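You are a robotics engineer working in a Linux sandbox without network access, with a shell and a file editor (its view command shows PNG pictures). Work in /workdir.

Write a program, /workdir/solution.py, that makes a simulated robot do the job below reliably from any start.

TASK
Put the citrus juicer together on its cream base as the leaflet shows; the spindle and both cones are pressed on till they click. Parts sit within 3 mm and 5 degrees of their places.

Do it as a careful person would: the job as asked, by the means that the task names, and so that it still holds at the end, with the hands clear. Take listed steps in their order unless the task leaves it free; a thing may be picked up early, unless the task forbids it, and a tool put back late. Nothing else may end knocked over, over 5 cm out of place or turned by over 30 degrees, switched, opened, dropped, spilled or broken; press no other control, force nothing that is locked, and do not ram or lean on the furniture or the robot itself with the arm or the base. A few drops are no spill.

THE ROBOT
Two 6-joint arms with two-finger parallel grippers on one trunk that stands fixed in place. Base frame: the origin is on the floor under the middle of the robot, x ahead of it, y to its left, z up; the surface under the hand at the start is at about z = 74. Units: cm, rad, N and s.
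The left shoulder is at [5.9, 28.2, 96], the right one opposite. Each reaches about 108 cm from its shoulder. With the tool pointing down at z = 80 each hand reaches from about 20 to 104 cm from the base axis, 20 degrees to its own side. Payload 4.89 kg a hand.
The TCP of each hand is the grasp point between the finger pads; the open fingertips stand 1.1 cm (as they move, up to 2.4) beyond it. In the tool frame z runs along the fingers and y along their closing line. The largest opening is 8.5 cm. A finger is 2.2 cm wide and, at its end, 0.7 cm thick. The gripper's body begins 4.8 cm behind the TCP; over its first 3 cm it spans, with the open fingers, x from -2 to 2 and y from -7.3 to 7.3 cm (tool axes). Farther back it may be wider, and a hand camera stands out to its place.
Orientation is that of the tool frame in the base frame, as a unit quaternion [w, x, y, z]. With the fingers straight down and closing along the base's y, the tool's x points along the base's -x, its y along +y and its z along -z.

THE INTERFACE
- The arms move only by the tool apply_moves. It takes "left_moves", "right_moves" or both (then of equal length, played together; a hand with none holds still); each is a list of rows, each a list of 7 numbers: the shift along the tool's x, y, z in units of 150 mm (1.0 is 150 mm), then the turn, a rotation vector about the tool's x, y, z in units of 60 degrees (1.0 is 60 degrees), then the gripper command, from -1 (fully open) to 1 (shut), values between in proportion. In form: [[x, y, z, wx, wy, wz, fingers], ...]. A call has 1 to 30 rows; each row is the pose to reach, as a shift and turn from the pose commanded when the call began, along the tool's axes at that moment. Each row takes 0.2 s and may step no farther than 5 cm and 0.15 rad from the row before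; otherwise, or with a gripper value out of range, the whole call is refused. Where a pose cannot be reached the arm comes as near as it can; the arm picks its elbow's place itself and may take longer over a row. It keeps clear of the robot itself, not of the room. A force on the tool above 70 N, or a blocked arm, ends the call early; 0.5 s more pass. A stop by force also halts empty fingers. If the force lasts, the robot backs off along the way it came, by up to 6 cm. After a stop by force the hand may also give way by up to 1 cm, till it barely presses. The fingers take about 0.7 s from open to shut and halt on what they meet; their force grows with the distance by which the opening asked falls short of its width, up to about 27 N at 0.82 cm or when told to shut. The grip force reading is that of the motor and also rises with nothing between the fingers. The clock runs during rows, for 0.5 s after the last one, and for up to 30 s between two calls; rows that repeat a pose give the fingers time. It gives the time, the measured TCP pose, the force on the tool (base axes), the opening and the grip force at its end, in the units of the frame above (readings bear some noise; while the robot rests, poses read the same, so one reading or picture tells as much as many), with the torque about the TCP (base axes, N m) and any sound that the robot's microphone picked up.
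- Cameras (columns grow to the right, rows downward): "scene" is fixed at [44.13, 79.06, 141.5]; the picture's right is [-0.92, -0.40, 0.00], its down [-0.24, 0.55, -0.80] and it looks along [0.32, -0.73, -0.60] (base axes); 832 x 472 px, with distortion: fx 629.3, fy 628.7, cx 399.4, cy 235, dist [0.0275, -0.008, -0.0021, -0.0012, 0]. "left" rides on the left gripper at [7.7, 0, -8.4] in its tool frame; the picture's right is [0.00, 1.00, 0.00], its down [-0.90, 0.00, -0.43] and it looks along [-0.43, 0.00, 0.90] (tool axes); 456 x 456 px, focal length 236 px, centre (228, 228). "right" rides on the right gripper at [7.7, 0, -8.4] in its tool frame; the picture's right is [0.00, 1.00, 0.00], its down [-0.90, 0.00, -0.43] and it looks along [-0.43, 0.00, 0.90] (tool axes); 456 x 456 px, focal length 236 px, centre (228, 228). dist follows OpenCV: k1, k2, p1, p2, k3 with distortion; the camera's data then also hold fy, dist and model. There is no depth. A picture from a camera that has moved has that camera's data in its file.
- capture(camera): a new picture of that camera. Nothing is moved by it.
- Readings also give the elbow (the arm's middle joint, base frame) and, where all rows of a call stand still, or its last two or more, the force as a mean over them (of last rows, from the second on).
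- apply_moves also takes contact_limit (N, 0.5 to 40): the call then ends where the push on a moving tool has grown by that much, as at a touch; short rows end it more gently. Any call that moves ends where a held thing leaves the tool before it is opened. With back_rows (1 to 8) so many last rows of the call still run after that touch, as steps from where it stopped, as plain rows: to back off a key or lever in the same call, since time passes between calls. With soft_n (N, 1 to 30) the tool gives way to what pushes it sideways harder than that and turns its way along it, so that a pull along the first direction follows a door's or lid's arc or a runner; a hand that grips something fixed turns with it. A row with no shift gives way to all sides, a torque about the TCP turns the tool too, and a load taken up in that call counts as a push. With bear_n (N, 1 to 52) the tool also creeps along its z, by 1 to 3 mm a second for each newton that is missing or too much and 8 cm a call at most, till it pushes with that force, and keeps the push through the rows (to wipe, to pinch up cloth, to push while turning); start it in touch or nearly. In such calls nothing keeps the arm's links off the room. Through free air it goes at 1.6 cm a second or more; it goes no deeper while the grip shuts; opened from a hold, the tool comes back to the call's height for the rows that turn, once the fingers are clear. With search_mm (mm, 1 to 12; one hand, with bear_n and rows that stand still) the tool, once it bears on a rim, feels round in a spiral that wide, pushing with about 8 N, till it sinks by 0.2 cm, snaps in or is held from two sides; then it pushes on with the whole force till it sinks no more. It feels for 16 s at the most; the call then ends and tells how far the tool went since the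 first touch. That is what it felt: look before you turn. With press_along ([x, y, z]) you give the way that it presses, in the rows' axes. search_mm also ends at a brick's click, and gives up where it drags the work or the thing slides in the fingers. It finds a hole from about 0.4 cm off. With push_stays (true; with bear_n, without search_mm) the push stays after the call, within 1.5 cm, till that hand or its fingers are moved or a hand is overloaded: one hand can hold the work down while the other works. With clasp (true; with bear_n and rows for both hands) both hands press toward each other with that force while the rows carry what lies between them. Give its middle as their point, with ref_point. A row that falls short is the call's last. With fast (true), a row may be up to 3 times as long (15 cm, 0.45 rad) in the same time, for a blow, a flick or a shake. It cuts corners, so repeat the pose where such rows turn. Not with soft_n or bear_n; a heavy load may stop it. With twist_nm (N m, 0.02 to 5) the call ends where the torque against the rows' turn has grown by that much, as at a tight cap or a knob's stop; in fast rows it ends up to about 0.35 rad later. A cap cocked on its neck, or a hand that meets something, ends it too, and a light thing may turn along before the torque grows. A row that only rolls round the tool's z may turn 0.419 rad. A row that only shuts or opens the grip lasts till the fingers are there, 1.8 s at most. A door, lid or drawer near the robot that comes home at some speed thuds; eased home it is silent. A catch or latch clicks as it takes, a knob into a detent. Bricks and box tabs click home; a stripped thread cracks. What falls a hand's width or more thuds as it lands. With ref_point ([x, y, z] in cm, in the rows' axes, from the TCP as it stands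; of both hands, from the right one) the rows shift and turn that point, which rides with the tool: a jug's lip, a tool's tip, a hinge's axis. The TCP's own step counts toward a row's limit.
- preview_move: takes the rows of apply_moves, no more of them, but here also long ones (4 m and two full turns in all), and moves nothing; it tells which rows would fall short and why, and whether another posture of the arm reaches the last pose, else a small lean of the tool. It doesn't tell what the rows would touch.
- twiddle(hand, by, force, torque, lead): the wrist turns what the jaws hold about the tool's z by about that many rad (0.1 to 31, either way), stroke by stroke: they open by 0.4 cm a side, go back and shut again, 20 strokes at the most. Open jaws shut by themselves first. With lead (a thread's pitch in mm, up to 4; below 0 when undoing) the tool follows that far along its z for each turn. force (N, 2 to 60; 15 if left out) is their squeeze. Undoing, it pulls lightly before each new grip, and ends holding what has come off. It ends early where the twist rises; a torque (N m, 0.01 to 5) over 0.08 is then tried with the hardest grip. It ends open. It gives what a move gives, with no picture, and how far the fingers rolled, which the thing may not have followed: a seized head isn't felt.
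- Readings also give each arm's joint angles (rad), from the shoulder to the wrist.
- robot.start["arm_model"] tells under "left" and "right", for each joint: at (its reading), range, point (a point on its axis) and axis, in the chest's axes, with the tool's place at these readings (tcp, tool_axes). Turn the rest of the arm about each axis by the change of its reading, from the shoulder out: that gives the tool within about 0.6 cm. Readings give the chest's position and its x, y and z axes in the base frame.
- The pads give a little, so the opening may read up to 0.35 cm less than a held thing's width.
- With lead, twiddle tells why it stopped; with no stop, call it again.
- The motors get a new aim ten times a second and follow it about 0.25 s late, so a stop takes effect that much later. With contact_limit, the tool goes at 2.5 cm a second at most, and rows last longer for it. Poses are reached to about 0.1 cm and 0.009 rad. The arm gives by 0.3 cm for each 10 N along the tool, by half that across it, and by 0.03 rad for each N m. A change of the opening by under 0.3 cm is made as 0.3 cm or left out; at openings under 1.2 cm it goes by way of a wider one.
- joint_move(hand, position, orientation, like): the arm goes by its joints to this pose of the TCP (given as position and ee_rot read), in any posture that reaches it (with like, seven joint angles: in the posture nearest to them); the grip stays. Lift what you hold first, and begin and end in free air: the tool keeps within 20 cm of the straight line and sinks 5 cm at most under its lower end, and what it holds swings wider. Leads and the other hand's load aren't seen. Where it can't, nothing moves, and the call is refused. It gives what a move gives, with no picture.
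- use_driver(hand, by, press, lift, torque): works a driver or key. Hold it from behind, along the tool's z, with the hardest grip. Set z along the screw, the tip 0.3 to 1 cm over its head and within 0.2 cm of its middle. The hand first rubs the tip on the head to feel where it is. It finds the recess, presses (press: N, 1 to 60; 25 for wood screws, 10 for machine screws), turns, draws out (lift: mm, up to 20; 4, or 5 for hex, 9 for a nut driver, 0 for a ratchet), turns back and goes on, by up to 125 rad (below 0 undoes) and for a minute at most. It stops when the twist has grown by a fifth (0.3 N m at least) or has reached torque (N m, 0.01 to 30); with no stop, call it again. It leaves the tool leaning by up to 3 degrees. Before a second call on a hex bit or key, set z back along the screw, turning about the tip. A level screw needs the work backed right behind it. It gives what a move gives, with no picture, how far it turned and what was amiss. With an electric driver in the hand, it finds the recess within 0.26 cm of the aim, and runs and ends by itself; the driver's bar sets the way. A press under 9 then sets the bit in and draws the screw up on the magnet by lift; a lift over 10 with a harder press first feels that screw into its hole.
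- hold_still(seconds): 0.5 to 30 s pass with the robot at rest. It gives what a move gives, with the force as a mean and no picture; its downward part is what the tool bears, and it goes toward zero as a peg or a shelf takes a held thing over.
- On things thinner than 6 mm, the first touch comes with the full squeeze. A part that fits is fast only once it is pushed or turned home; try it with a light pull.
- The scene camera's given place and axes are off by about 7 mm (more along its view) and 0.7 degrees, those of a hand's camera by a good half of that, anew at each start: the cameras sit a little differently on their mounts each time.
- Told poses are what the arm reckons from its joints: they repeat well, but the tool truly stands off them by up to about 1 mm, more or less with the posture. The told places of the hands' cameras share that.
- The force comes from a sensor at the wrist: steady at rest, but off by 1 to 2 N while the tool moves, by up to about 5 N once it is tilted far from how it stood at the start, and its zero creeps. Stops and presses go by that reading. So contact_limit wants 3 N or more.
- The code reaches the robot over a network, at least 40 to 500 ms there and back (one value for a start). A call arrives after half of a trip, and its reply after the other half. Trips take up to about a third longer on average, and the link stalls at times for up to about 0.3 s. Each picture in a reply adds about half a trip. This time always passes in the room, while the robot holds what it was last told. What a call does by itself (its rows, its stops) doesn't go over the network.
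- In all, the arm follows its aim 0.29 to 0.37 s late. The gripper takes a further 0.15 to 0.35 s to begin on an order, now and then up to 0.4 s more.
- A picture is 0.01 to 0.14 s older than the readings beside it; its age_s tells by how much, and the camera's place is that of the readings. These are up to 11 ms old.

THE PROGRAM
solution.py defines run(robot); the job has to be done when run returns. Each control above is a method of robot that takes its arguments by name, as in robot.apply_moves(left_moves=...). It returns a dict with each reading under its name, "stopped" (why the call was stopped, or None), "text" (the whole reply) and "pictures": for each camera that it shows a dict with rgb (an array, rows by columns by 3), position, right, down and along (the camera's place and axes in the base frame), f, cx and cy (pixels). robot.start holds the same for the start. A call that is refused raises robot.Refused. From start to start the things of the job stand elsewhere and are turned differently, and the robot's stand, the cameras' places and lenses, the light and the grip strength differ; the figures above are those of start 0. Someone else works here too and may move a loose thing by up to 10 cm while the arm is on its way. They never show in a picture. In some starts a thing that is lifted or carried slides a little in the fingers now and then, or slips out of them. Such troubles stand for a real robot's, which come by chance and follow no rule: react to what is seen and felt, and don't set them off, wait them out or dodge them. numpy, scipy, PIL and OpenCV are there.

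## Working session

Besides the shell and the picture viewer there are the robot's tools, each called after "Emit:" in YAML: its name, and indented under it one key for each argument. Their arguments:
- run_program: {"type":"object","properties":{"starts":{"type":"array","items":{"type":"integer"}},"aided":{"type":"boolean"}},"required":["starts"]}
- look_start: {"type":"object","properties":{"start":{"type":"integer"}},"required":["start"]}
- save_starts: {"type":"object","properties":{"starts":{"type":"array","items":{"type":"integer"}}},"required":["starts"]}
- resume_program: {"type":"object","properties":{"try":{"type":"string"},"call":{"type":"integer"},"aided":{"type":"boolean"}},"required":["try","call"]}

Start 0 reads:
t: 0.0
left_position: [54.22, 28.39, 110.69]
left_ee_rot: [0.0, 0.0, 1.0, 0.0]
left_ft_force: [0.0, 0.0, 0.0]
left_moment: [0.0, 0.0, 0.0]
left_finger_gap: 8.51
left_gripper_force: 0.2
left_joint angles: [0.003, -0.017, 0.0, 1.681, 1.663, 1.571, 0.003]
left_elbow: [5.2, 41.3, 138.5]
right_position: [54.85, -11.67, 105.07]
right_ee_rot: [0.0, 0.001, 1.0, 0.0]
right_ft_force: [0.0, 0.0, 0.0]
right_moment: [0.0, 0.0, 0.0]
right_finger_gap: 8.51
right_gripper_force: 0.0
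right_joint angles: [0.321, 0.182, 0.0, 1.609, 1.791, 1.571, 0.321]
right_elbow: [12.98, -38.91, 137.79]
chest position: [0.01, -0.01, 96.02]
chest axes: [[1.0, -0.0002, 0.0], [0.0002, 1.0, 0.0], [0.0, 0.0, 1.0]]
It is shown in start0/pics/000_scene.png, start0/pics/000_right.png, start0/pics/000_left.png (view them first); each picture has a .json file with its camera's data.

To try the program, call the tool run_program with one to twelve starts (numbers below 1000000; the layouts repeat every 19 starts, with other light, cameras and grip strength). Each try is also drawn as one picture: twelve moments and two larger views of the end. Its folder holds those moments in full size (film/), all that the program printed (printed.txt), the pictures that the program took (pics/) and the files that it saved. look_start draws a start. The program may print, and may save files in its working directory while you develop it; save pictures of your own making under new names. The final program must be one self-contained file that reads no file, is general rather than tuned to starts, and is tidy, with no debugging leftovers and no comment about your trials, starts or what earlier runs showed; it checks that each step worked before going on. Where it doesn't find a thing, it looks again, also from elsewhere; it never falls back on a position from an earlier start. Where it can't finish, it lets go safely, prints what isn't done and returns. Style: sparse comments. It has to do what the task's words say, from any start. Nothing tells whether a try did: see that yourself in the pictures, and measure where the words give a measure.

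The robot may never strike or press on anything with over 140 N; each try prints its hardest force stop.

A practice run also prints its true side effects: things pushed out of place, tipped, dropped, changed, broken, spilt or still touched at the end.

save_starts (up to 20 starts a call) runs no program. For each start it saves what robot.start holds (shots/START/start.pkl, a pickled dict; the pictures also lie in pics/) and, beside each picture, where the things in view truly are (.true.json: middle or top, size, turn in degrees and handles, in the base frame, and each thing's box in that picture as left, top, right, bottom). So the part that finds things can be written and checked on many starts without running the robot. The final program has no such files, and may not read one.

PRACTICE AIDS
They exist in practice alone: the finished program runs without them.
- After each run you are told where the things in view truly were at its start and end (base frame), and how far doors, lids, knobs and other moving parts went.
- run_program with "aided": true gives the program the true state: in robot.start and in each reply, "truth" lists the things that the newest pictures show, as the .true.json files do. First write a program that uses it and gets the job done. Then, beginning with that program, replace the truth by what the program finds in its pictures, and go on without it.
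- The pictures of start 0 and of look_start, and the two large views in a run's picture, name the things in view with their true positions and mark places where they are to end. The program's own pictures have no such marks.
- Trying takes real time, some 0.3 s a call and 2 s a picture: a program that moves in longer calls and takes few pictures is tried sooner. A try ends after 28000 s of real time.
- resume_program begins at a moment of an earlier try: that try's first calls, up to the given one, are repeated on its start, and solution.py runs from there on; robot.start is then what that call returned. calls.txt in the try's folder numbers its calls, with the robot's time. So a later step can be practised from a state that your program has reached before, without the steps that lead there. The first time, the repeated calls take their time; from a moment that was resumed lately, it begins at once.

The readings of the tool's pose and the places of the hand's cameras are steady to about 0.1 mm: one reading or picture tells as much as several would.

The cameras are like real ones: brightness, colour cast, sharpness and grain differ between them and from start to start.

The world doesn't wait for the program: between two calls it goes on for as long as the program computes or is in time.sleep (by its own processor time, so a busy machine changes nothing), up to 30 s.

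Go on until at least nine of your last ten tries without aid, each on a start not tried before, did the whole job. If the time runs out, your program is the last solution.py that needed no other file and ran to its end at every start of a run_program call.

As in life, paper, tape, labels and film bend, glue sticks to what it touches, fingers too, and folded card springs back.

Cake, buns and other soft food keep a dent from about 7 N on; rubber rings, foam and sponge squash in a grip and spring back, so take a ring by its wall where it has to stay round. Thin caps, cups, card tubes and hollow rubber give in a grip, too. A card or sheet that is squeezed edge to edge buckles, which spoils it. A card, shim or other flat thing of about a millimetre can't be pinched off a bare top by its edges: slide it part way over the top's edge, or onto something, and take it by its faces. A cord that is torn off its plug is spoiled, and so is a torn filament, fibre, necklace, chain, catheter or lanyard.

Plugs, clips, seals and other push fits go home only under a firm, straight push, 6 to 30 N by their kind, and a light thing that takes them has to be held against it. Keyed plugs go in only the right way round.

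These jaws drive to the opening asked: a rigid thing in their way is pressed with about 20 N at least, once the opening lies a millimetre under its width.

```bash
cd /workdir; ls -laR . | head -50; for f in start0/pics/*.json; do echo $f; cat $f; echo; done; nproc; free -g; python3 -V; pip list 2>/dev/null
```

```text
.:
total 16
drwxr-xr-x  4 agent agent 4096 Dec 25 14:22 .
drwxr-xr-x 22 root  root  4096 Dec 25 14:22 ..
drwxr-xr-x  2 agent agent 4096 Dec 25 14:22 pics
drwxr-xr-x  3 agent agent 4096 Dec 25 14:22 start0

./pics:
total 8
drwxr-xr-x 2 agent agent 4096 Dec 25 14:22 .
drwxr-xr-x 4 agent agent 4096 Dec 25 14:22 ..

./start0:
total 12
drwxr-xr-x 3 agent agent 4096 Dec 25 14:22 .
drwxr-xr-x 4 agent agent 4096 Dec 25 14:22 ..
drwxr-xr-x 2 agent agent 4096 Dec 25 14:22 pics

./start0/pics:
total 1064
drwxr-xr-x 2 agent agent   4096 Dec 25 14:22 .
drwxr-xr-x 3 agent agent   4096 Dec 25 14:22 ..
-rw-r--r-- 1 agent agent    194 Jan  1  1970 000_left.json
-rw-r--r-- 1 agent agent 269296 Jan  1  1970 000_left.png
-rw-r--r-- 1 agent agent    192 Jan  1  1970 000_right.json
-rw-r--r-- 1 agent agent 276456 Jan  1  1970 000_right.png
-rw-r--r-- 1 agent agent    275 Jan  1  1970 000_scene.json
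-rw-r--r-- 1 agent agent 518252 Jan  1  1970 000_scene.png
start0/pics/000_left.json
{"position": [46.53, 28.47, 119.11], "right": [-0.0007, 1.0, -0.0002], "down": [0.9026, 0.0006, 0.4306], "along": [0.4306, 0.0001, -0.9026], "f": 236.3, "cx": 228.0, "cy": 228.0, "age_s": 0.039}
start0/pics/000_right.json
{"position": [47.08, -11.66, 113.38], "right": [0.0002, 1.0, 0.0004], "down": [0.9024, -0.0004, 0.431], "along": [0.431, 0.0003, -0.9024], "f": 236.3, "cx": 228.0, "cy": 228.0, "age_s": 0.032}
start0/pics/000_scene.json
{"position": [44.13, 79.06, 141.5], "right": [-0.9163, -0.4004, 0.0], "down": [-0.2396, 0.5482, -0.8013], "along": [0.3209, -0.7343, -0.5982], "f": 629.3, "cx": 399.4, "cy": 235.0, "fy": 628.7, "dist": [0.0275, -0.008, -0.0021, -0.0012, 0], "model": "radial", "age_s": 0.089}
2
               total        used        free      shared  buff/cache   available
Mem:               3           0           3           0           0           3
Swap:              0           0           0
Python 3.13.15
```

View /workdir/start0/pics/000_scene.png

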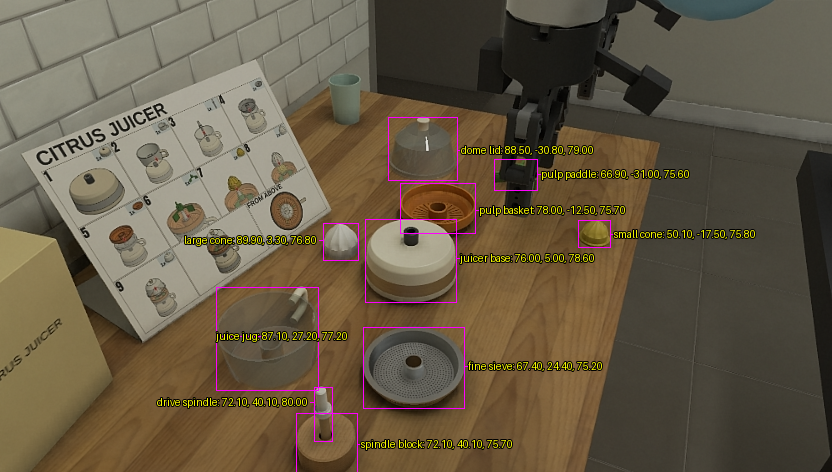

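View /workdir/start0/pics/000_right.png

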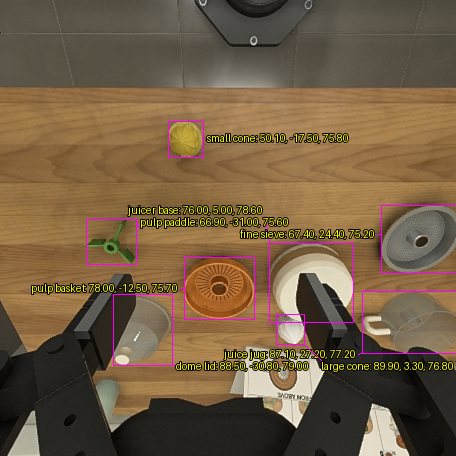

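View /workdir/start0/pics/000_left.png

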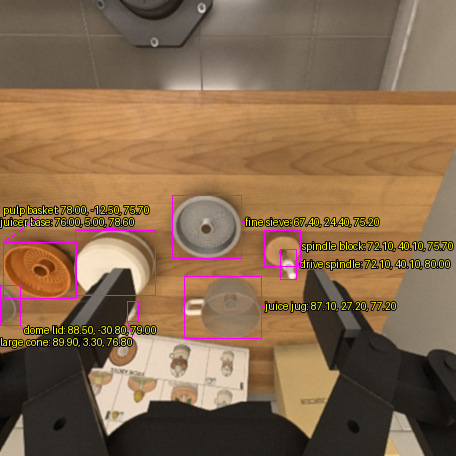

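Emit:
save_starts:
  starts: [0,1,2,3,4,5,6,7,8,9,10,11,12,13,14,15,16,17,18]

```text
shots/0: start.pkl, pics/000_scene.true.json, pics/000_right.true.json, pics/000_left.true.json
shots/1: start.pkl, pics/000_scene.true.json, pics/000_right.true.json, pics/000_left.true.json
shots/2: start.pkl, pics/000_scene.true.json, pics/000_right.true.json, pics/000_left.true.json
shots/3: start.pkl, pics/000_scene.true.json, pics/000_right.true.json, pics/000_left.true.json
shots/4: start.pkl, pics/000_scene.true.json, pics/000_right.true.json, pics/000_left.true.json
shots/5: start.pkl, pics/000_scene.true.json, pics/000_right.true.json, pics/000_left.true.json
shots/6: start.pkl, pics/000_scene.true.json, pics/000_right.true.json, pics/000_left.true.json
shots/7: start.pkl, pics/000_scene.true.json, pics/000_right.true.json, pics/000_left.true.json
shots/8: start.pkl, pics/000_scene.true.json, pics/000_right.true.json, pics/000_left.true.json
shots/9: start.pkl, pics/000_scene.true.json, pics/000_right.true.json, pics/000_left.true.json
shots/10: start.pkl, pics/000_scene.true.json, pics/000_right.true.json, pics/000_left.true.json
shots/11: start.pkl, pics/000_scene.true.json, pics/000_right.true.json, pics/000_left.true.json
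shots/12: start.pkl, pics/000_scene.true.json, pics/000_right.true.json, pics/000_left.true.json
shots/13: start.pkl, pics/000_scene.true.json, pics/000_right.true.json, pics/000_left.true.json
shots/14: start.pkl, pics/000_scene.true.json, pics/000_right.true.json, pics/000_left.true.json
shots/15: start.pkl, pics/000_scene.true.json, pics/000_right.true.json, pics/000_left.true.json
shots/16: start.pkl, pics/000_scene.true.json, pics/000_right.true.json, pics/000_left.true.json
shots/17: start.pkl, pics/000_scene.true.json, pics/000_right.true.json, pics/000_left.true.json
shots/18: start.pkl, pics/000_scene.true.json, pics/000_right.true.json, pics/000_left.true.json
```

Emit:
look_start:
  start: 1

```text
t: 0.0
left_position: [63.23, 43.56, 105.18]
left_ee_rot: [0.001, 0.0, 1.0, 0.0]
left_ft_force: [0.0, 0.0, 0.0]
left_moment: [0.0, 0.0, 0.0]
left_finger_gap: 8.52
left_gripper_force: 0.1
left_joint angles: [-0.264, 0.175, 0.0, 1.614, 1.791, 1.571, -0.264]
left_elbow: [13.3, 43.2, 137.91]
right_position: [64.02, -18.93, 106.12]
right_ee_rot: [0.001, 0.0, 1.0, 0.0]
right_ft_force: [0.0, 0.0, 0.0]
right_moment: [0.0, 0.0, 0.0]
right_finger_gap: 8.52
right_gripper_force: 0.1
right_joint angles: [0.162, 0.293, 0.0, 1.442, 1.735, 1.571, 0.162]
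right_elbow: [18.0, -39.28, 136.7]
chest position: [0.01, -0.01, 96.0]
chest axes: [[1.0, -0.0002, 0.0], [0.0002, 1.0, 0.0], [0.0, 0.0, 1.0]]
pictures: runs/002_start1/pics/000_scene.png, runs/002_start1/pics/000_right.png, runs/002_start1/pics/000_left.png
```

```bash
cd /workdir; ls -R shots/0 runs; cat shots/0/pics/000_scene.true.json; python3 -c "
import pickle
d=pickle.load(open('shots/0/start.pkl','rb'))
for k,v in d.items():
    if k=='pictures':
        for c,p in v.items(): print(c,{a:(b if a!='rgb' else b.shape) for a,b in p.items()})
    else: print(k,':',v)
"; python3 -c "import numpy, scipy, cv2, PIL; print(numpy.__version__, scipy.__version__, cv2.__version__, PIL.__version__)"; python3 -c "import matplotlib"; python3 -c "import torch"; python3 -c "import sklearn"; which gcc g++ cc
```

```text
runs:
002_start1

runs/002_start1:
pics

runs/002_start1/pics:
000_left.json
000_left.png
000_right.json
000_right.png
000_scene.json
000_scene.png

shots/0:
pics
start.pkl

shots/0/pics:
000_left.json
000_left.png
000_left.true.json
000_right.json
000_right.png
000_right.true.json
000_scene.json
000_scene.png
000_scene.true.json
{"time_s": 0.0, "things": [{"name": "juicer base", "centre": [76.0, 5.0, 78.6], "size": [15.0, 15.0, 9.2], "yaw": -90.0, "tilt": 0, "foot_top_z": [74.0, 83.2], "box": [365, 219, 456, 302]}, {"name": "juice jug", "centre": [87.1, 27.2, 77.2], "size": [17.8, 13.4, 6.5], "yaw": -86.0, "tilt": 0, "foot_top_z": [74.0, 80.5], "box": [216, 287, 318, 390]}, {"name": "fine sieve", "centre": [67.4, 24.4, 75.2], "size": [13.6, 13.6, 2.5], "yaw": -112.0, "tilt": 0, "foot_top_z": [74.0, 76.5], "box": [363, 327, 464, 408]}, {"name": "pulp basket", "centre": [78.0, -12.5, 75.7], "size": [13.6, 13.6, 3.4], "yaw": -69.0, "tilt": 0, "foot_top_z": [74.0, 77.4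], "box": [400, 183, 475, 233]}, {"name": "pulp paddle", "centre": [66.9, -31.0, 75.6], "size": [7.4, 8.5, 3.3], "yaw": 151.0, "tilt": 0, "foot_top_z": [74.0, 77.3], "box": [494, 159, 537, 190]}, {"name": "dome lid", "centre": [88.5, -30.8, 79.0], "size": [14.5, 14.5, 10.0], "yaw": -174.0, "tilt": 0, "foot_top_z": [74.0, 84.0], "box": [388, 117, 457, 180]}, {"name": "drive spindle", "centre": [72.1, 40.1, 80.0], "size": [2.0, 2.0, 10.9], "yaw": -83.0, "tilt": 0, "foot_top_z": [74.6, 85.5], "box": [314, 387, 332, 441]}, {"name": "small cone", "centre": [50.1, -17.5, 75.8], "size": [5.2, 5.2, 3.7], "yaw": 115.0, "tilt": 0, "foot_top_z": [74.0, 77.7], "box": [578, 220, 610, 247]}, {"name": "large cone", "centre": [89.9, 3.3, 76.8], "size": [5.6, 5.6, 5.6], "yaw": 24.0, "tilt": 0, "foot_top_z": [74.0, 79.5], "box": [323, 223, 358, 260]}, {"name": "spindle block", "centre": [72.1, 40.1, 75.7], "size": [7.0, 7.0, 3.4], "yaw": -83.0, "tilt": 0, "foot_top_z": [74.0, 77.4], "box": [296, 413, 357, 478]}]}stopped : None
text : t: 0.0
left_position: [54.22, 28.39, 110.69]
left_ee_rot: [0.0, 0.0, 1.0, 0.0]
left_ft_force: [0.0, 0.0, 0.0]
left_moment: [0.0, 0.0, 0.0]
left_finger_gap: 8.51
left_gripper_force: 0.2
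left_joint angles: [0.003, -0.017, 0.0, 1.681, 1.663, 1.571, 0.003]
left_elbow: [5.2, 41.3, 138.5]
right_position: [54.85, -11.67, 105.07]
right_ee_rot: [0.0, 0.001, 1.0, 0.0]
right_ft_force: [0.0, 0.0, 0.0]
right_moment: [0.0, 0.0, 0.0]
right_finger_gap: 8.51
right_gripper_force: 0.0
right_joint angles: [0.321, 0.182, 0.0, 1.609, 1.791, 1.571, 0.321]
right_elbow: [12.98, -38.91, 137.79]
chest position: [0.01, -0.01, 96.02]
chest axes: [[1.0, -0.0002, 0.0], [0.0002, 1.0, 0.0], [0.0, 0.0, 1.0]]
t : 0.0
left_position : [54.22, 28.39, 110.69]
left_ee_rot : [0.0, 0.0, 1.0, 0.0]
left_ft_force : [0.0, 0.0, 0.0]
left_moment : [0.0, 0.0, 0.0]
left_finger_gap : 8.51
left_gripper_force : 0.2
left_joint angles : [0.003, -0.017, 0.0, 1.681, 1.663, 1.571, 0.003]
left_elbow : [5.2, 41.3, 138.5]
right_position : [54.85, -11.67, 105.07]
right_ee_rot : [0.0, 0.001, 1.0, 0.0]
right_ft_force : [0.0, 0.0, 0.0]
right_moment : [0.0, 0.0, 0.0]
right_finger_gap : 8.51
right_gripper_force : 0.0
right_joint angles : [0.321, 0.182, 0.0, 1.609, 1.791, 1.571, 0.321]
right_elbow : [12.98, -38.91, 137.79]
chest position : [0.01, -0.01, 96.02]
chest axes : [[1.0, -0.0002, 0.0], [0.0002, 1.0, 0.0], [0.0, 0.0, 1.0]]
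scene {'position': array([ 44.13,  79.06, 141.5 ]), 'right': array([-0.9163, -0.4004,  0.    ]), 'down': array([-0.2396,  0.5482, -0.8013]), 'along': array([ 0.3209, -0.7343, -0.5982]), 'f': 629.3, 'cx': 399.4, 'cy': 235.0, 'fy': 628.7, 'dist': array([ 0.0275, -0.008 , -0.0021, -0.0012,  0.    ]), 'model': 'radial', 'age_s': 0.089, 'rgb': (472, 832, 3)}
right {'position': array([ 47.08, -11.66, 113.38]), 'right': array([2.e-04, 1.e+00, 4.e-04]), 'down': array([ 9.024e-01, -4.000e-04,  4.310e-01]), 'along': array([ 4.310e-01,  3.000e-04, -9.024e-01]), 'f': 236.3, 'cx': 228.0, 'cy': 228.0, 'age_s': 0.032, 'rgb': (456, 456, 3)}
left {'position': array([ 46.53,  28.47, 119.11]), 'right': array([-7.e-04,  1.e+00, -2.e-04]), 'down': array([9.026e-01, 6.000e-04, 4.306e-01]), 'along': array([ 4.306e-01,  1.000e-04, -9.026e-01]), 'f': 236.3, 'cx': 228.0, 'cy': 228.0, 'age_s': 0.039, 'rgb': (456, 456, 3)}
arm_model : {'left': {'at': [0.00384, -0.0178, 0.0, 1.68093, 1.6633, 1.5708, 0.00384], 'range': [[-2.96706, 2.96706], [-1.65806, 1.95477], [0.0, 0.0], [0.03491, 2.86234], [-1.15192, 4.76475], [-2.96706, 2.96706], [-3.05433, 3.05433]], 'point': [[6.0, 42.0, 0.0], [5.95, 28.2, 0.0], [5.95, 28.2, 0.0], [5.24, 41.3, 42.49], [44.27, 41.15, 38.88], [44.22, 28.45, 38.88], [54.23, 28.41, 28.88]], 'axis': [[0.0, 0.0, -1.0], [0.0039, 1.0, 0.0], [0.0, 0.0, 0.0], [0.0039, 1.0, 0.0], [-0.0039, -1.0, 0.0], [1.0, -0.0039, 0.0003], [-0.0003, 0.0001, 1.0]], 'slides': [False, False, False, False, False, False, False], 'tcp': [54.23, 28.41, 14.68], 'tool_axes': [[-1.0, 0.0, -0.0003], [0.0, 1.0, -0.0001], [0.0003, -0.0001, -1.0]]}, 'right': {'at': [0.32079, 0.18099, 0.0, 1.60972, 1.79141, 1.57062, 0.32166], 'range': [[-2.96706, 2.96706], [-1.65806, 1.95477], [0.0, 0.0], [0.03491, 2.86234], [-1.15192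, 4.76475], [-2.96706, 2.96706], [-3.05433, 3.05433]], 'point': [[6.0, -42.0, 0.0], [1.65, -28.9, 0.0], [1.65, -28.9, 0.0], [13.04, -38.92, 41.81], [49.35, -26.86, 33.25], [45.34, -14.81, 33.25], [54.84, -11.65, 23.26]], 'axis': [[0.0, 0.0, 1.0], [-0.3153, 0.949, 0.0], [0.0, 0.0, 0.0], [-0.3153, 0.949, 0.0], [0.3153, -0.949, 0.0], [-0.949, -0.3153, -0.0007], [0.0006, 0.0004, -1.0]], 'slides': [False, False, False, False, False, False, False], 'tcp': [54.85, -11.65, 9.06], 'tool_axes': [[-1.0, 0.0008, -0.0006], [0.0008, 1.0, 0.0004], [0.0006, 0.0004, -1.0]]}}
2.3.5 1.16.1 4.12.0 12.3.0Traceback (most recent call last):
  File "<string>", line 1, in <module>
    import matplotlib
ModuleNotFoundError: No module named 'matplotlib'
Traceback (most recent call last):
  File "<string>", line 1, in <module>
    import torch
ModuleNotFoundError: No module named 'torch'
Traceback (most recent call last):
  File "<string>", line 1, in <module>
    import sklearn
ModuleNotFoundError: No module named 'sklearn'
which: no gcc in (/usr/local/sbin:/usr/local/bin:/usr/sbin:/usr/bin:/sbin:/bin)
which: no g++ in (/usr/local/sbin:/usr/local/bin:/usr/sbin:/usr/bin:/sbin:/bin)
which: no cc in (/usr/local/sbin:/usr/local/bin:/usr/sbin:/usr/bin:/sbin:/bin)
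```

View /workdir/runs/002_start1/pics/000_scene.png

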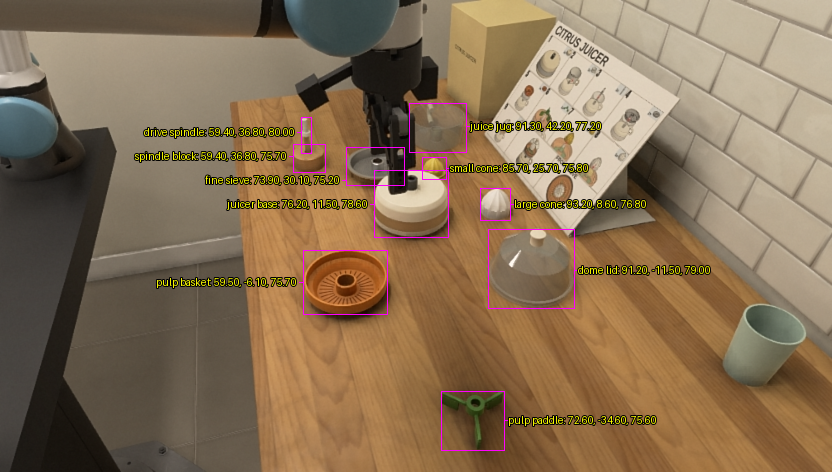

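```bash
cd /workdir; mkdir -p tmp; cat > tmp/ov.py <<'E'
import json,pickle,numpy as np,cv2
names=None
for s in range(19):
    T={}
    for c in ('scene','left','right'):
        for t in json.load(open(f'shots/{s}/pics/000_{c}.true.json'))['things']: T[t['name']]=t
    d=pickle.load(open(f'shots/{s}/start.pkl','rb'))
    print(s,'L',d['left_position'],'R',d['right_position'],'cam',d['pictures']['scene']['position'],d['pictures']['scene']['rgb'].shape,d['pictures']['left']['rgb'].shape,d['pictures']['left']['f'])
    print('   ',' | '.join(f"{k.split()[-1] if 'cone' not in k else k.split()[0]} {T[k]['centre'][0]},{T[k]['centre'][1]} {T[k]['yaw']:.0f}" for k in sorted(T)), T['juicer base']['foot_top_z'])
    if s==0: S0={k:T[k]['size'] for k in T}
    for k in T:
        if T[k]['size']!=S0.get(k): print('      size',k,T[k]['size'])
ims=[cv2.resize(cv2.imread(f'shots/{s}/pics/000_scene.png'),(624,354)) for s in range(19)]+[np.zeros((354,624,3),np.uint8)]*5
for j in range(2):
    cv2.imwrite(f'tmp/ov{j}.png',np.vstack([np.hstack(ims[j*12+i*3:j*12+i*3+3]) for i in range(4 if j==0 else 3)]))
E
python3 tmp/ov.py
```

```text
0 L [54.22, 28.39, 110.69] R [54.85, -11.67, 105.07] cam [ 44.13  79.06 141.5 ] (472, 832, 3) (456, 456, 3) 236.3
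    lid 88.5,-30.8 -174 | spindle 72.1,40.1 -83 | sieve 67.4,24.4 -112 | jug 87.1,27.2 -86 | base 76.0,5.0 -90 | large 89.9,3.3 24 | basket 78.0,-12.5 -69 | paddle 66.9,-31.0 151 | small 50.1,-17.5 115 | block 72.1,40.1 -83 [74.0, 83.2]
1 L [63.23, 43.56, 105.18] R [64.02, -18.93, 106.12] cam [ 49.87 -73.56 140.44] (472, 832, 3) (456, 456, 3) 236.3
    lid 91.2,-11.5 27 | spindle 59.4,36.8 -58 | sieve 73.9,30.1 -90 | jug 91.3,42.2 82 | base 76.2,11.5 -89 | large 93.2,8.6 -85 | basket 59.5,-6.1 -99 | paddle 72.6,-34.6 16 | small 85.7,25.7 -22 | block 59.4,36.8 -58 [74.0, 83.2]
2 L [53.46, 16.75, 102.51] R [70.89, -37.01, 103.76] cam [ 41.42  67.02 152.78] (472, 832, 3) (456, 456, 3) 236.3
    lid 91.0,-16.9 -11 | spindle 62.6,19.9 -93 | sieve 77.1,17.3 -95 | jug 88.2,37.8 74 | base 71.1,-4.4 -161 | large 91.3,-0.5 -149 | basket 54.7,-27.1 166 | paddle 75.0,-28.4 -144 | small 93.0,18.9 0 | block 62.6,19.9 -93 [74.0, 83.2]
3 L [60.73, 45.09, 103.66] R [53.16, -17.75, 110.95] cam [ 53.39 -70.34 142.22] (472, 832, 3) (456, 456, 3) 236.3
    lid 98.2,-16.0 -64 | spindle 78.2,40.9 -99 | sieve 73.1,27.3 90 | jug 94.5,39.1 4 | base 81.0,10.0 -90 | large 95.2,24.2 170 | basket 77.8,-10.0 158 | paddle 71.5,-29.6 24 | small 100.6,4.0 56 | block 78.2,40.9 -99 [74.0, 83.2]
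4 L [53.05, 18.01, 111.14] R [66.88, -33.76, 100.94] cam [ 62.77  70.65 154.43] (472, 832, 3) (456, 456, 3) 236.3
    lid 96.3,-36.3 -58 | spindle 66.1,16.1 -66 | sieve 85.5,14.1 -20 | jug 86.9,36.2 176 | base 72.6,-4.8 -97 | large 91.4,-6.1 176 | basket 77.6,-26.6 -90 | paddle 71.2,-49.7 -97 | small 64.6,-19.5 171 | block 66.1,16.1 -66 [74.0, 83.2]
5 L [64.19, 32.05, 109.5] R [63.44, -26.05, 105.04] cam [ 41.57   3.94 186.62] (472, 832, 3) (456, 456, 3) 236.3
    lid 88.6,-27.8 102 | spindle 64.7,34.2 -104 | sieve 82.6,23.2 -178 | jug 87.4,44.3 -85 | base 72.6,5.1 -87 | large 88.9,-1.4 -127 | basket 71.2,-12.8 -87 | paddle 67.0,-38.3 40 | small 54.1,-20.3 44 | block 64.7,34.2 -104 [74.0, 83.2]
6 L [54.04, 14.9, 106.38] R [58.28, -33.3, 108.03] cam [ 37.35  62.73 197.94] (472, 832, 3) (456, 456, 3) 236.3
    lid 86.6,-46.3 -116 | spindle 61.3,13.7 -90 | sieve 75.4,16.9 -88 | jug 92.1,24.3 88 | base 72.2,-4.1 -91 | large 93.4,-0.2 11 | basket 77.2,-21.8 -5 | paddle 68.2,-40.1 135 | small 91.4,-14.2 50 | block 61.3,13.7 -90 [74.0, 83.2]
7 L [60.36, 29.01, 106.9] R [60.35, -16.91, 101.62] cam [ 22.97 -62.86 202.43] (472, 832, 3) (456, 456, 3) 236.3
    lid 95.5,-32.5 92 | spindle 58.6,31.6 -60 | sieve 67.2,17.4 -98 | jug 84.3,34.5 92 | base 62.1,0.2 87 | large 88.1,-0.8 -23 | basket 75.0,-17.1 11 | paddle 79.9,-35.0 -150 | small 82.1,8.2 -139 | block 58.6,31.6 -60 [74.0, 83.2]
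8 L [55.61, 21.24, 105.18] R [66.05, -31.48, 110.49] cam [ 53.71  64.64 150.32] (472, 832, 3) (456, 456, 3) 236.3
    lid 96.5,-27.9 -89 | spindle 66.5,29.1 -59 | sieve 80.5,17.5 -90 | jug 96.3,21.7 80 | base 79.2,-1.9 -78 | large 59.9,8.0 179 | basket 68.6,-24.4 30 | paddle 80.0,-43.1 -52 | small 98.1,-13.8 -59 | block 66.5,29.1 -59 [74.0, 83.2]
9 L [48.64, 27.84, 109.97] R [62.7, -16.87, 107.78] cam [ 54.79  76.9  162.51] (472, 832, 3) (456, 456, 3) 236.3
    lid 90.3,-32.3 -13 | spindle 69.7,42.5 -96 | sieve 69.1,27.4 90 | jug 93.6,46.2 100 | base 80.4,9.6 -85 | large 102.6,12.7 -4 | basket 80.9,-10.9 -98 | paddle 65.0,-24.7 70 | small 95.3,-2.1 59 | block 69.7,42.5 -96 [74.0, 83.2]
10 L [56.98, 27.81, 110.15] R [56.79, -22.27, 110.31] cam [ 57.54 -54.46 167.17] (472, 832, 3) (456, 456, 3) 236.3
    lid 91.4,-29.4 -83 | spindle 67.7,31.4 -113 | sieve 66.0,18.0 -86 | jug 89.3,40.3 -134 | base 71.7,-1.4 -88 | large 78.9,21.8 165 | basket 72.8,-19.6 171 | paddle 93.9,-13.4 166 | small 88.8,0.2 161 | block 67.7,31.4 -113 [74.0, 83.2]
11 L [60.89, 33.11, 106.5] R [54.68, -12.32, 110.57] cam [ 58.54  -1.81 187.05] (472, 832, 3) (456, 456, 3) 236.3
    lid 92.0,-24.0 -94 | spindle 72.5,38.4 -94 | sieve 67.6,25.1 88 | jug 89.2,43.6 120 | base 75.0,4.9 -89 | large 92.9,-3.1 85 | basket 69.1,-12.3 78 | paddle 75.6,-29.1 -179 | small 96.3,5.2 -19 | block 72.5,38.4 -94 [74.0, 83.2]
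12 L [51.25, 22.73, 106.92] R [58.67, -25.81, 104.86] cam [ 60.11  48.32 167.81] (472, 832, 3) (456, 456, 3) 236.3
    lid 79.1,-46.7 90 | spindle 60.5,25.7 -113 | sieve 67.4,12.7 180 | jug 86.4,25.1 98 | base 66.8,-5.8 -179 | large 79.2,4.1 92 | basket 69.0,-22.5 1 | paddle 63.0,-39.6 26 | small 88.1,-6.9 -173 | block 60.5,25.7 -113 [74.0, 83.2]
13 L [66.11, 28.77, 108.43] R [67.45, -22.17, 101.47] cam [ 25.88 -59.11 205.08] (472, 832, 3) (456, 456, 3) 236.3
    lid 96.7,-33.7 105 | spindle 65.8,30.9 -93 | sieve 71.3,17.3 -171 | jug 88.3,39.1 162 | base 76.0,0.0 -90 | large 92.0,12.2 -137 | basket 63.5,-17.4 89 | paddle 79.2,-29.2 -67 | small 93.3,-7.0 -17 | block 65.8,30.9 -93 [74.0, 83.2]
14 L [51.3, 22.54, 111.21] R [61.27, -28.86, 107.59] cam [ 27.36  73.45 152.74] (472, 832, 3) (456, 456, 3) 236.3
    lid 91.0,-18.2 -85 | spindle 62.4,26.9 -103 | sieve 84.1,22.8 -110 | jug 87.4,43.5 102 | base 69.6,4.7 -179 | large 84.8,-2.5 -91 | basket 65.9,-16.4 3 | paddle 63.6,-31.9 37 | small 94.3,3.9 99 | block 62.4,26.9 -103 [74.0, 83.2]
15 L [52.77, 18.91, 102.64] R [66.78, -35.81, 103.13] cam [ 40.35  64.84 154.31] (472, 832, 3) (456, 456, 3) 236.3
    lid 86.6,-45.2 92 | spindle 65.1,24.7 -89 | sieve 70.5,12.5 -90 | jug 87.0,21.8 81 | base 69.9,-4.7 -84 | large 53.0,9.0 173 | basket 73.6,-23.7 -64 | paddle 50.2,-33.1 51 | small 87.4,-8.1 109 | block 65.1,24.7 -89 [74.0, 83.2]
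16 L [68.88, 31.35, 103.21] R [57.61, -14.6, 108.14] cam [ 48.44 -70.09 142.38] (472, 832, 3) (456, 456, 3) 236.3
    lid 99.4,-23.5 -73 | spindle 75.9,38.1 -92 | sieve 70.4,24.0 177 | jug 94.9,37.8 87 | base 77.9,4.1 -87 | large 92.0,23.0 -87 | basket 74.9,-15.8 -100 | paddle 76.7,-34.3 153 | small 92.1,1.5 -18 | block 75.9,38.1 -92 [74.0, 83.2]
17 L [51.53, 21.94, 109.93] R [52.27, -20.09, 100.5] cam [ 49.11 -46.95 174.91] (472, 832, 3) (456, 456, 3) 236.3
    lid 103.2,-32.9 -116 | spindle 75.1,40.4 -80 | sieve 80.5,22.5 -90 | jug 90.0,38.5 81 | base 80.3,5.1 -93 | large 61.5,4.1 -131 | basket 82.8,-14.6 -86 | paddle 75.7,-35.5 0 | small 66.5,-7.9 -84 [74.0, 83.2]
18 L [54.33, 31.96, 105.87] R [53.42, -16.98, 106.13] cam [ 50.68 -10.94 191.19] (472, 832, 3) (456, 456, 3) 236.3
    lid 80.4,-32.0 -22 | spindle 57.1,31.2 -92 | sieve 70.5,23.0 -76 | jug 73.7,48.5 -4 | base 68.3,5.1 -91 | large 88.5,18.0 112 | basket 59.9,-12.7 8 | paddle 52.7,-30.6 179 | small 81.7,5.8 -105 | block 57.1,31.2 -92 [74.0, 83.2]
```

View /workdir/tmp/ov0.png

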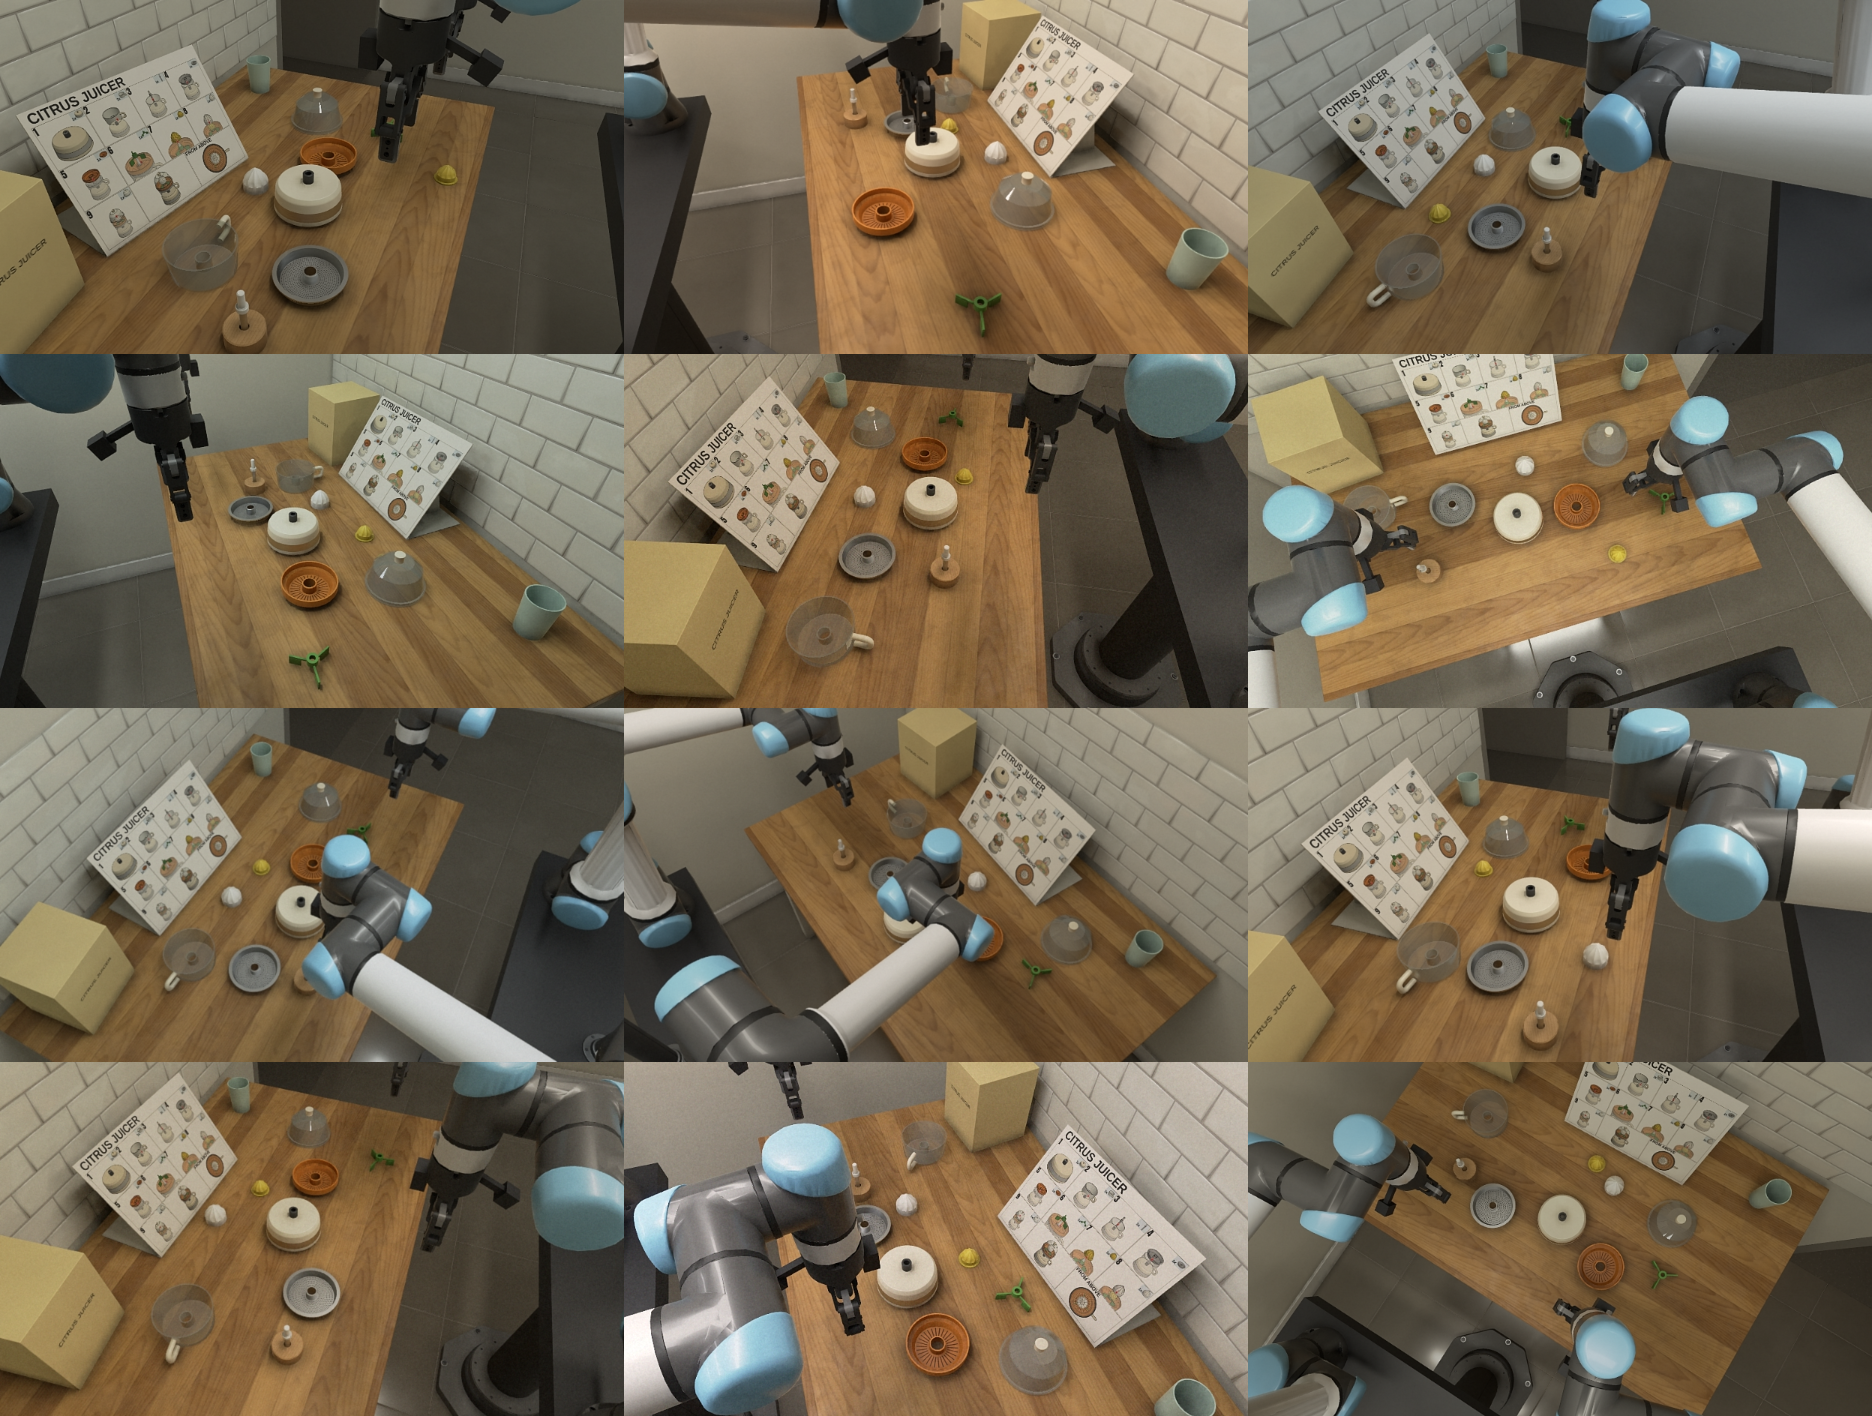

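```bash
cd /workdir; cat > tmp/loc.py <<'E'
import pickle,numpy as np,cv2
d=pickle.load(open('shots/0/start.pkl','rb'))
p=d['pictures']['scene']
def ray(p,u,v):
    return p['right']*(u-p['cx'])/p['f']+p['down']*(v-p['cy'])/p['f']+p['along']
def hit(p,u,v,z):
    r=ray(p,u,v); return p['position']+r*(z-p['position'][2])/r[2]
a=hit(p,143,341,74);b=hit(p,330,211,74);print(a,b)
for z in (85,90,93,96,100): print(hit(p,23,153,z),hit(p,258,60,z))
print('cup',hit(p,346,120,74))
im=cv2.imread('shots/0/pics/000_scene.png')
src=np.float32([[23,153],[258,60],[330,211],[143,341]]);dst=np.float32([[0,0],[1200,0],[1200,900],[0,900]])
cv2.imwrite('tmp/leaf.png',cv2.warpPerspective(im,cv2.getPerspectiveTransform(src,dst),(1200,900),flags=cv2.INTER_CUBIC))
E
python3 tmp/loc.py
```

```text
[104.32955669  34.97682569  74.        ] [95.39216701 -5.49337093 74.        ]
[147.13034854  14.26953809  85.        ] [133.45022128 -40.87009727  85.        ]
[138.01527345  20.00320729  90.        ] [125.54577692 -30.25681433  90.        ]
[132.54622839  23.4434088   93.        ] [120.80311031 -23.88884456  93.        ]
[127.07718334  26.88361032  96.        ] [116.06044369 -17.5208748   96.        ]
[119.78512326  31.47054568 100.        ] [109.7368882   -9.03024844 100.        ]
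cup [110.23607247 -40.54548871  74.        ]
```

View /workdir/tmp/leaf.png

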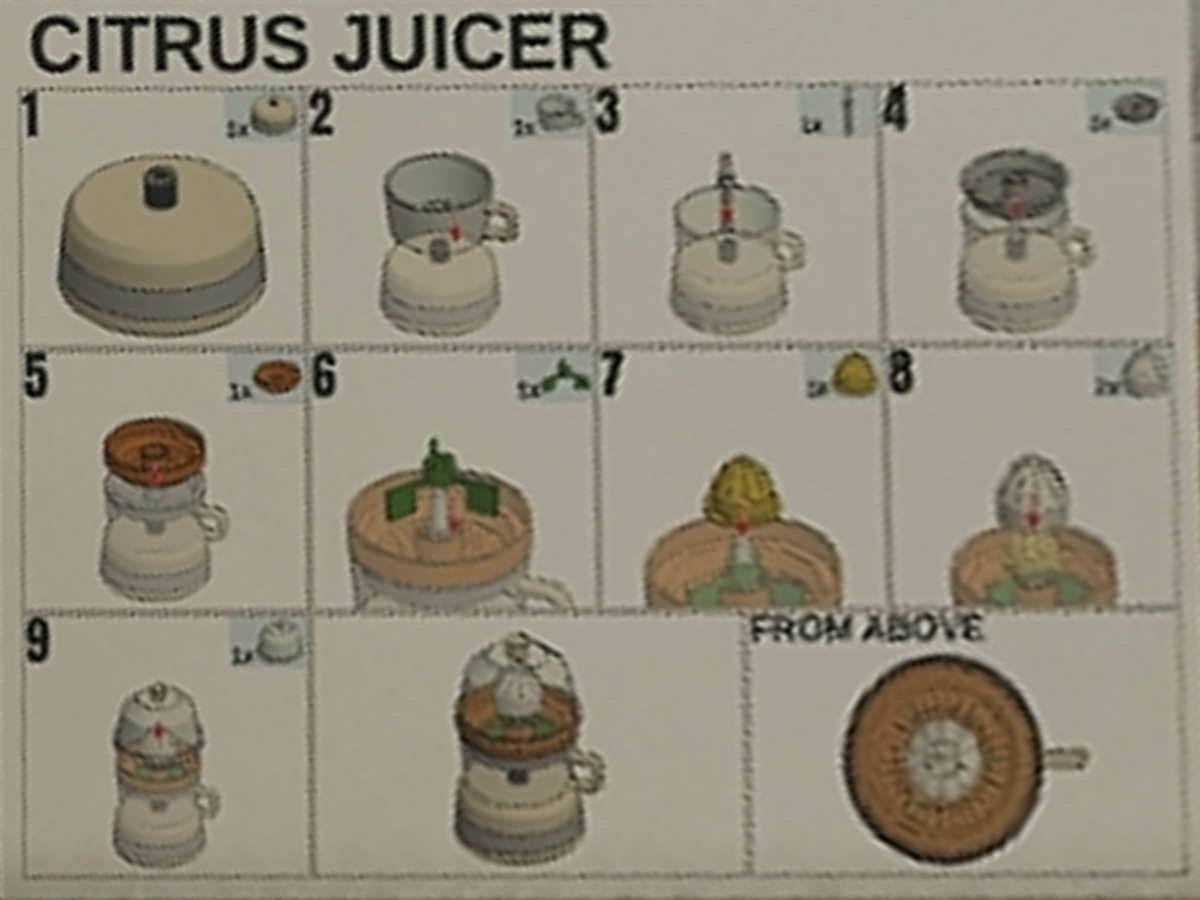

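```bash
cd /workdir; cat > lib0.py <<'E'
import numpy as np, cv2, pickle, time
from scipy.spatial.transform import Rotation as Rot

def down(yaw=0.0, pitch=0.0):
    R0=np.diag([-1.0,1.0,-1.0])
    return Rot.from_euler('z',yaw,degrees=True).as_matrix()@Rot.from_euler('y',-pitch,degrees=True).as_matrix()@R0
CAM=np.array([7.7,0,-8.4]); LOOK=np.array([-0.431,0,0.9024])
class Bot:
    def __init__(s,robot):
        s.r=robot; s.last=dict(robot.start); s.g={'left':-1.0,'right':-1.0}; s.log=[]
    def pose(s,h):
        w,x,y,z=s.last[h+'_ee_rot']
        return np.array(s.last[h+'_position'],float),Rot.from_quat([x,y,z,w]).as_matrix()
    def upd(s,o):
        s.last.update(o); return o
    def rows(s,h,way,step=4.0,g=None):
        p0,R0=s.pose(h); p,R=p0,R0; out=[]
        for q,Q in way:
            q=np.array(q,float); Q=R if Q is None else Q
            rv=Rot.from_matrix(R.T@Q).as_rotvec()
            n=max(1,int(np.ceil(max(np.linalg.norm(q-p)/step,np.linalg.norm(rv)/0.14))))
            for i in range(1,n+1):
                pi=p+(q-p)*i/n; Ri=R@Rot.from_rotvec(rv*i/n).as_matrix()
                out.append((pi,Ri))
            p,R=q,Q
        return out
    def go(s,h,*way,step=4.0,**kw):
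        ps=s.rows(h,way,step)
        while ps:
            p0,R0=s.pose(h)
            rows=[[*(R0.T@(p-p0)/15),*(Rot.from_matrix(R0.T@R).as_rotvec()/(np.pi/3)),s.g[h]] for p,R in ps[:30]]
            ps=ps[30:]
            o=s.upd(s.r.apply_moves(**{h+'_moves':[[float(v) for v in r] for r in rows]},**kw))
            if o['stopped']: print('STOP',o['stopped']); break
        return o
    def grip(s,h,gap):
        s.g[h]=float(np.clip(1-2*gap/8.5,-1,1))
        return s.upd(s.r.apply_moves(**{h+'_moves':[[0,0,0,0,0,0,s.g[h]]]}))
    def snap(s,c,tag=''):
        o=s.r.capture(camera=c); p=o['pictures'][c]
        s.log.append(dict(tag=tag,cam=c,pic=p,truth=o.get('truth'),pose={h:s.pose(h) for h in ('left','right')}))
        return p
    def save(s,name='log.pkl'):
        pickle.dump(s.log,open(name,'wb'))
    def view(s,h,target,dist,yaw,pitch,up=0.0):
        R=down(yaw,pitch)
        d=R@Rot.from_euler('y',up,degrees=True).as_matrix()@LOOK
        return np.array(target)-d*dist-R@CAM,R
def truth(o):
    t=o['truth']
    return t
E
cat > exp.py <<'E'
def run(robot):
    b=Bot(robot)
    print(type(robot.start['truth']), str(robot.start['truth'])[:600])
    t=time.time()
    o=b.go('left',([70,20,108],down(0,0)))
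    print(o['text'],o.keys(),list(o['pictures']),time.time()-t)
    for tg in ([108,22,92],[104,4,92],[101,24,81],[97,6,81]):
        p,R=b.view('left',tg,22,-12,25,up=12)
        print(p)
        o=b.go('left',(p,R)); print(b.pose('left')[0])
        b.snap('left','leaf')
    b.go('left',([70,20,108],down(0,0)))
    b.snap('scene')
    b.save()
E
cat lib0.py exp.py > solution.py
```

```text
(no output)
```

Emit:
run_program:
  starts: [0]
  aided: true

```text
start 0: the program ran to its end; ended at 16 s after 11 calls; force stops 0; side effects: none; picture: runs/003_start0/film.png
truly, at the start (base frame, cm): juicer base middle [76.0, 5.0, 78.6], turned -90.0 degrees; juice jug middle [87.1, 27.2, 77.2], turned -86.0 degrees; fine sieve middle [67.4, 24.4, 75.2], turned -112.0 degrees; pulp basket middle [78.0, -12.5, 75.7], turned -69.0 degrees; pulp paddle middle [66.9, -31.0, 75.6], turned 151.0 degrees; dome lid middle [88.5, -30.8, 79.0], turned -174.0 degrees; drive spindle middle [72.1, 40.1, 80.0], turned -83.0 degrees; small cone middle [50.1, -17.5, 75.8], turned 115.0 degrees; large cone middle [89.9, 3.3, 76.8], turned 24.0 degrees; spindle block middle [72.1, 40.1, 75.7], turned -83.0 degrees
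truly, at the end (base frame, cm): juicer base middle [76.0, 5.0, 78.6], turned -90.0 degrees; juice jug middle [87.1, 27.2, 77.2], turned -86.0 degrees; fine sieve middle [67.4, 24.4, 75.2], turned -112.0 degrees; pulp basket middle [78.0, -12.5, 75.7], turned -69.0 degrees; pulp paddle middle [66.9, -31.0, 75.6], turned 151.0 degrees; dome lid middle [88.5, -30.8, 79.0], turned -174.0 degrees; drive spindle middle [72.1, 40.1, 80.0], turned -83.0 degrees; small cone middle [50.1, -17.5, 75.8], turned 115.0 degrees; large cone middle [89.9, 3.3, 76.8], turned 24.0 degrees; spindle block middle [72.1, 40.1, 75.7], turned -83.0 degrees
<class 'list'> [{'name': 'juicer base', 'centre': [76.0, 5.0, 78.6], 'size': [15.0, 15.0, 9.2], 'yaw': -90.0, 'tilt': 0, 'foot_top_z': [74.0, 83.2]}, {'name': 'juice jug', 'centre': [87.1, 27.2, 77.2], 'size': [17.8, 13.4, 6.5], 'yaw': -86.0, 'tilt': 0, 'foot_top_z': [74.0, 80.5]}, {'name': 'fine sieve', 'centre': [67.4, 24.4, 75.2], 'size': [13.6, 13.6, 2.5], 'yaw': -112.0, 'tilt': 0, 'foot_top_z': [74.0, 76.5]}, {'name': 'pulp basket', 'centre': [78.0, -12.5, 75.7], 'size': [13.6, 13.6, 3.4], 'yaw': -69.0, 'tilt': 0, 'foot_top_z': [74.0, 77.4]}, {'name': 'pulp paddle', 'centre': [66.9, -31.0, 75.6], 'size'
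t: 2.6
left_position: [69.95, 20.09, 108.05]
left_ee_rot: [0.0, 0.0, 1.0, 0.0]
left_ft_force: [0.2, -0.1, 0.2]
left_moment: [0.01, 0.02, 0.01]
left_finger_gap: 8.51
left_gripper_force: 0.0
left_joint angles: [0.131, 0.415, 0.0, 1.223, 1.639, 1.571, 0.131]
left_elbow: [22.91, 39.08, 134.91]
right_position: [54.85, -11.66, 105.07]
right_ee_rot: [0.0, 0.001, 1.0, 0.0]
right_ft_force: [0.1, 0.2, -0.2]
right_moment: [-0.03, 0.03, -0.01]
right_finger_gap: 8.51
right_gripper_force: 0.1
right_joint angles: [0.321, 0.182, 0.0, 1.609, 1.791, 1.571, 0.321]
right_elbow: [12.98, -38.91, 137.79]
left joints allow a turn about the tool's z of: [3.142, -2.793]
chest position: [0.01, -0.01, 96.02]
chest axes: [[1.0, 0.0, 0.0], [0.0, 1.0, 0.0], [0.0, 0.0, 1.0]] dict_keys(['stopped', 'text', 't', 'left_position', 'left_ee_rot', 'left_ft_force', 'left_moment', 'left_finger_gap', 'left_gripper_force', 'left_joint angles', 'left_elbow', 'right_position', 'right_ee_rot', 'right_ft_force', 'right_moment', 'right_finger_gap', 'right_gripper_force', 'right_joint angles', 'right_elbow', "left joints allow a turn about the tool's z of", 'chest position', 'chest axes', 'truth', 'pictures']) [] 0.5342307090759277
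[104.89308837  22.66039445 104.85216333]
[100.02  22.28 105.24]
[100.89308837   4.66039445 104.85216333]
[ 99.96  21.04 105.17]
[97.89308837 24.66039445 93.85216333]
[97.95 24.7  93.78]
[93.89308837  6.66039445 93.85216333]
[93.86  6.69 93.92]
```

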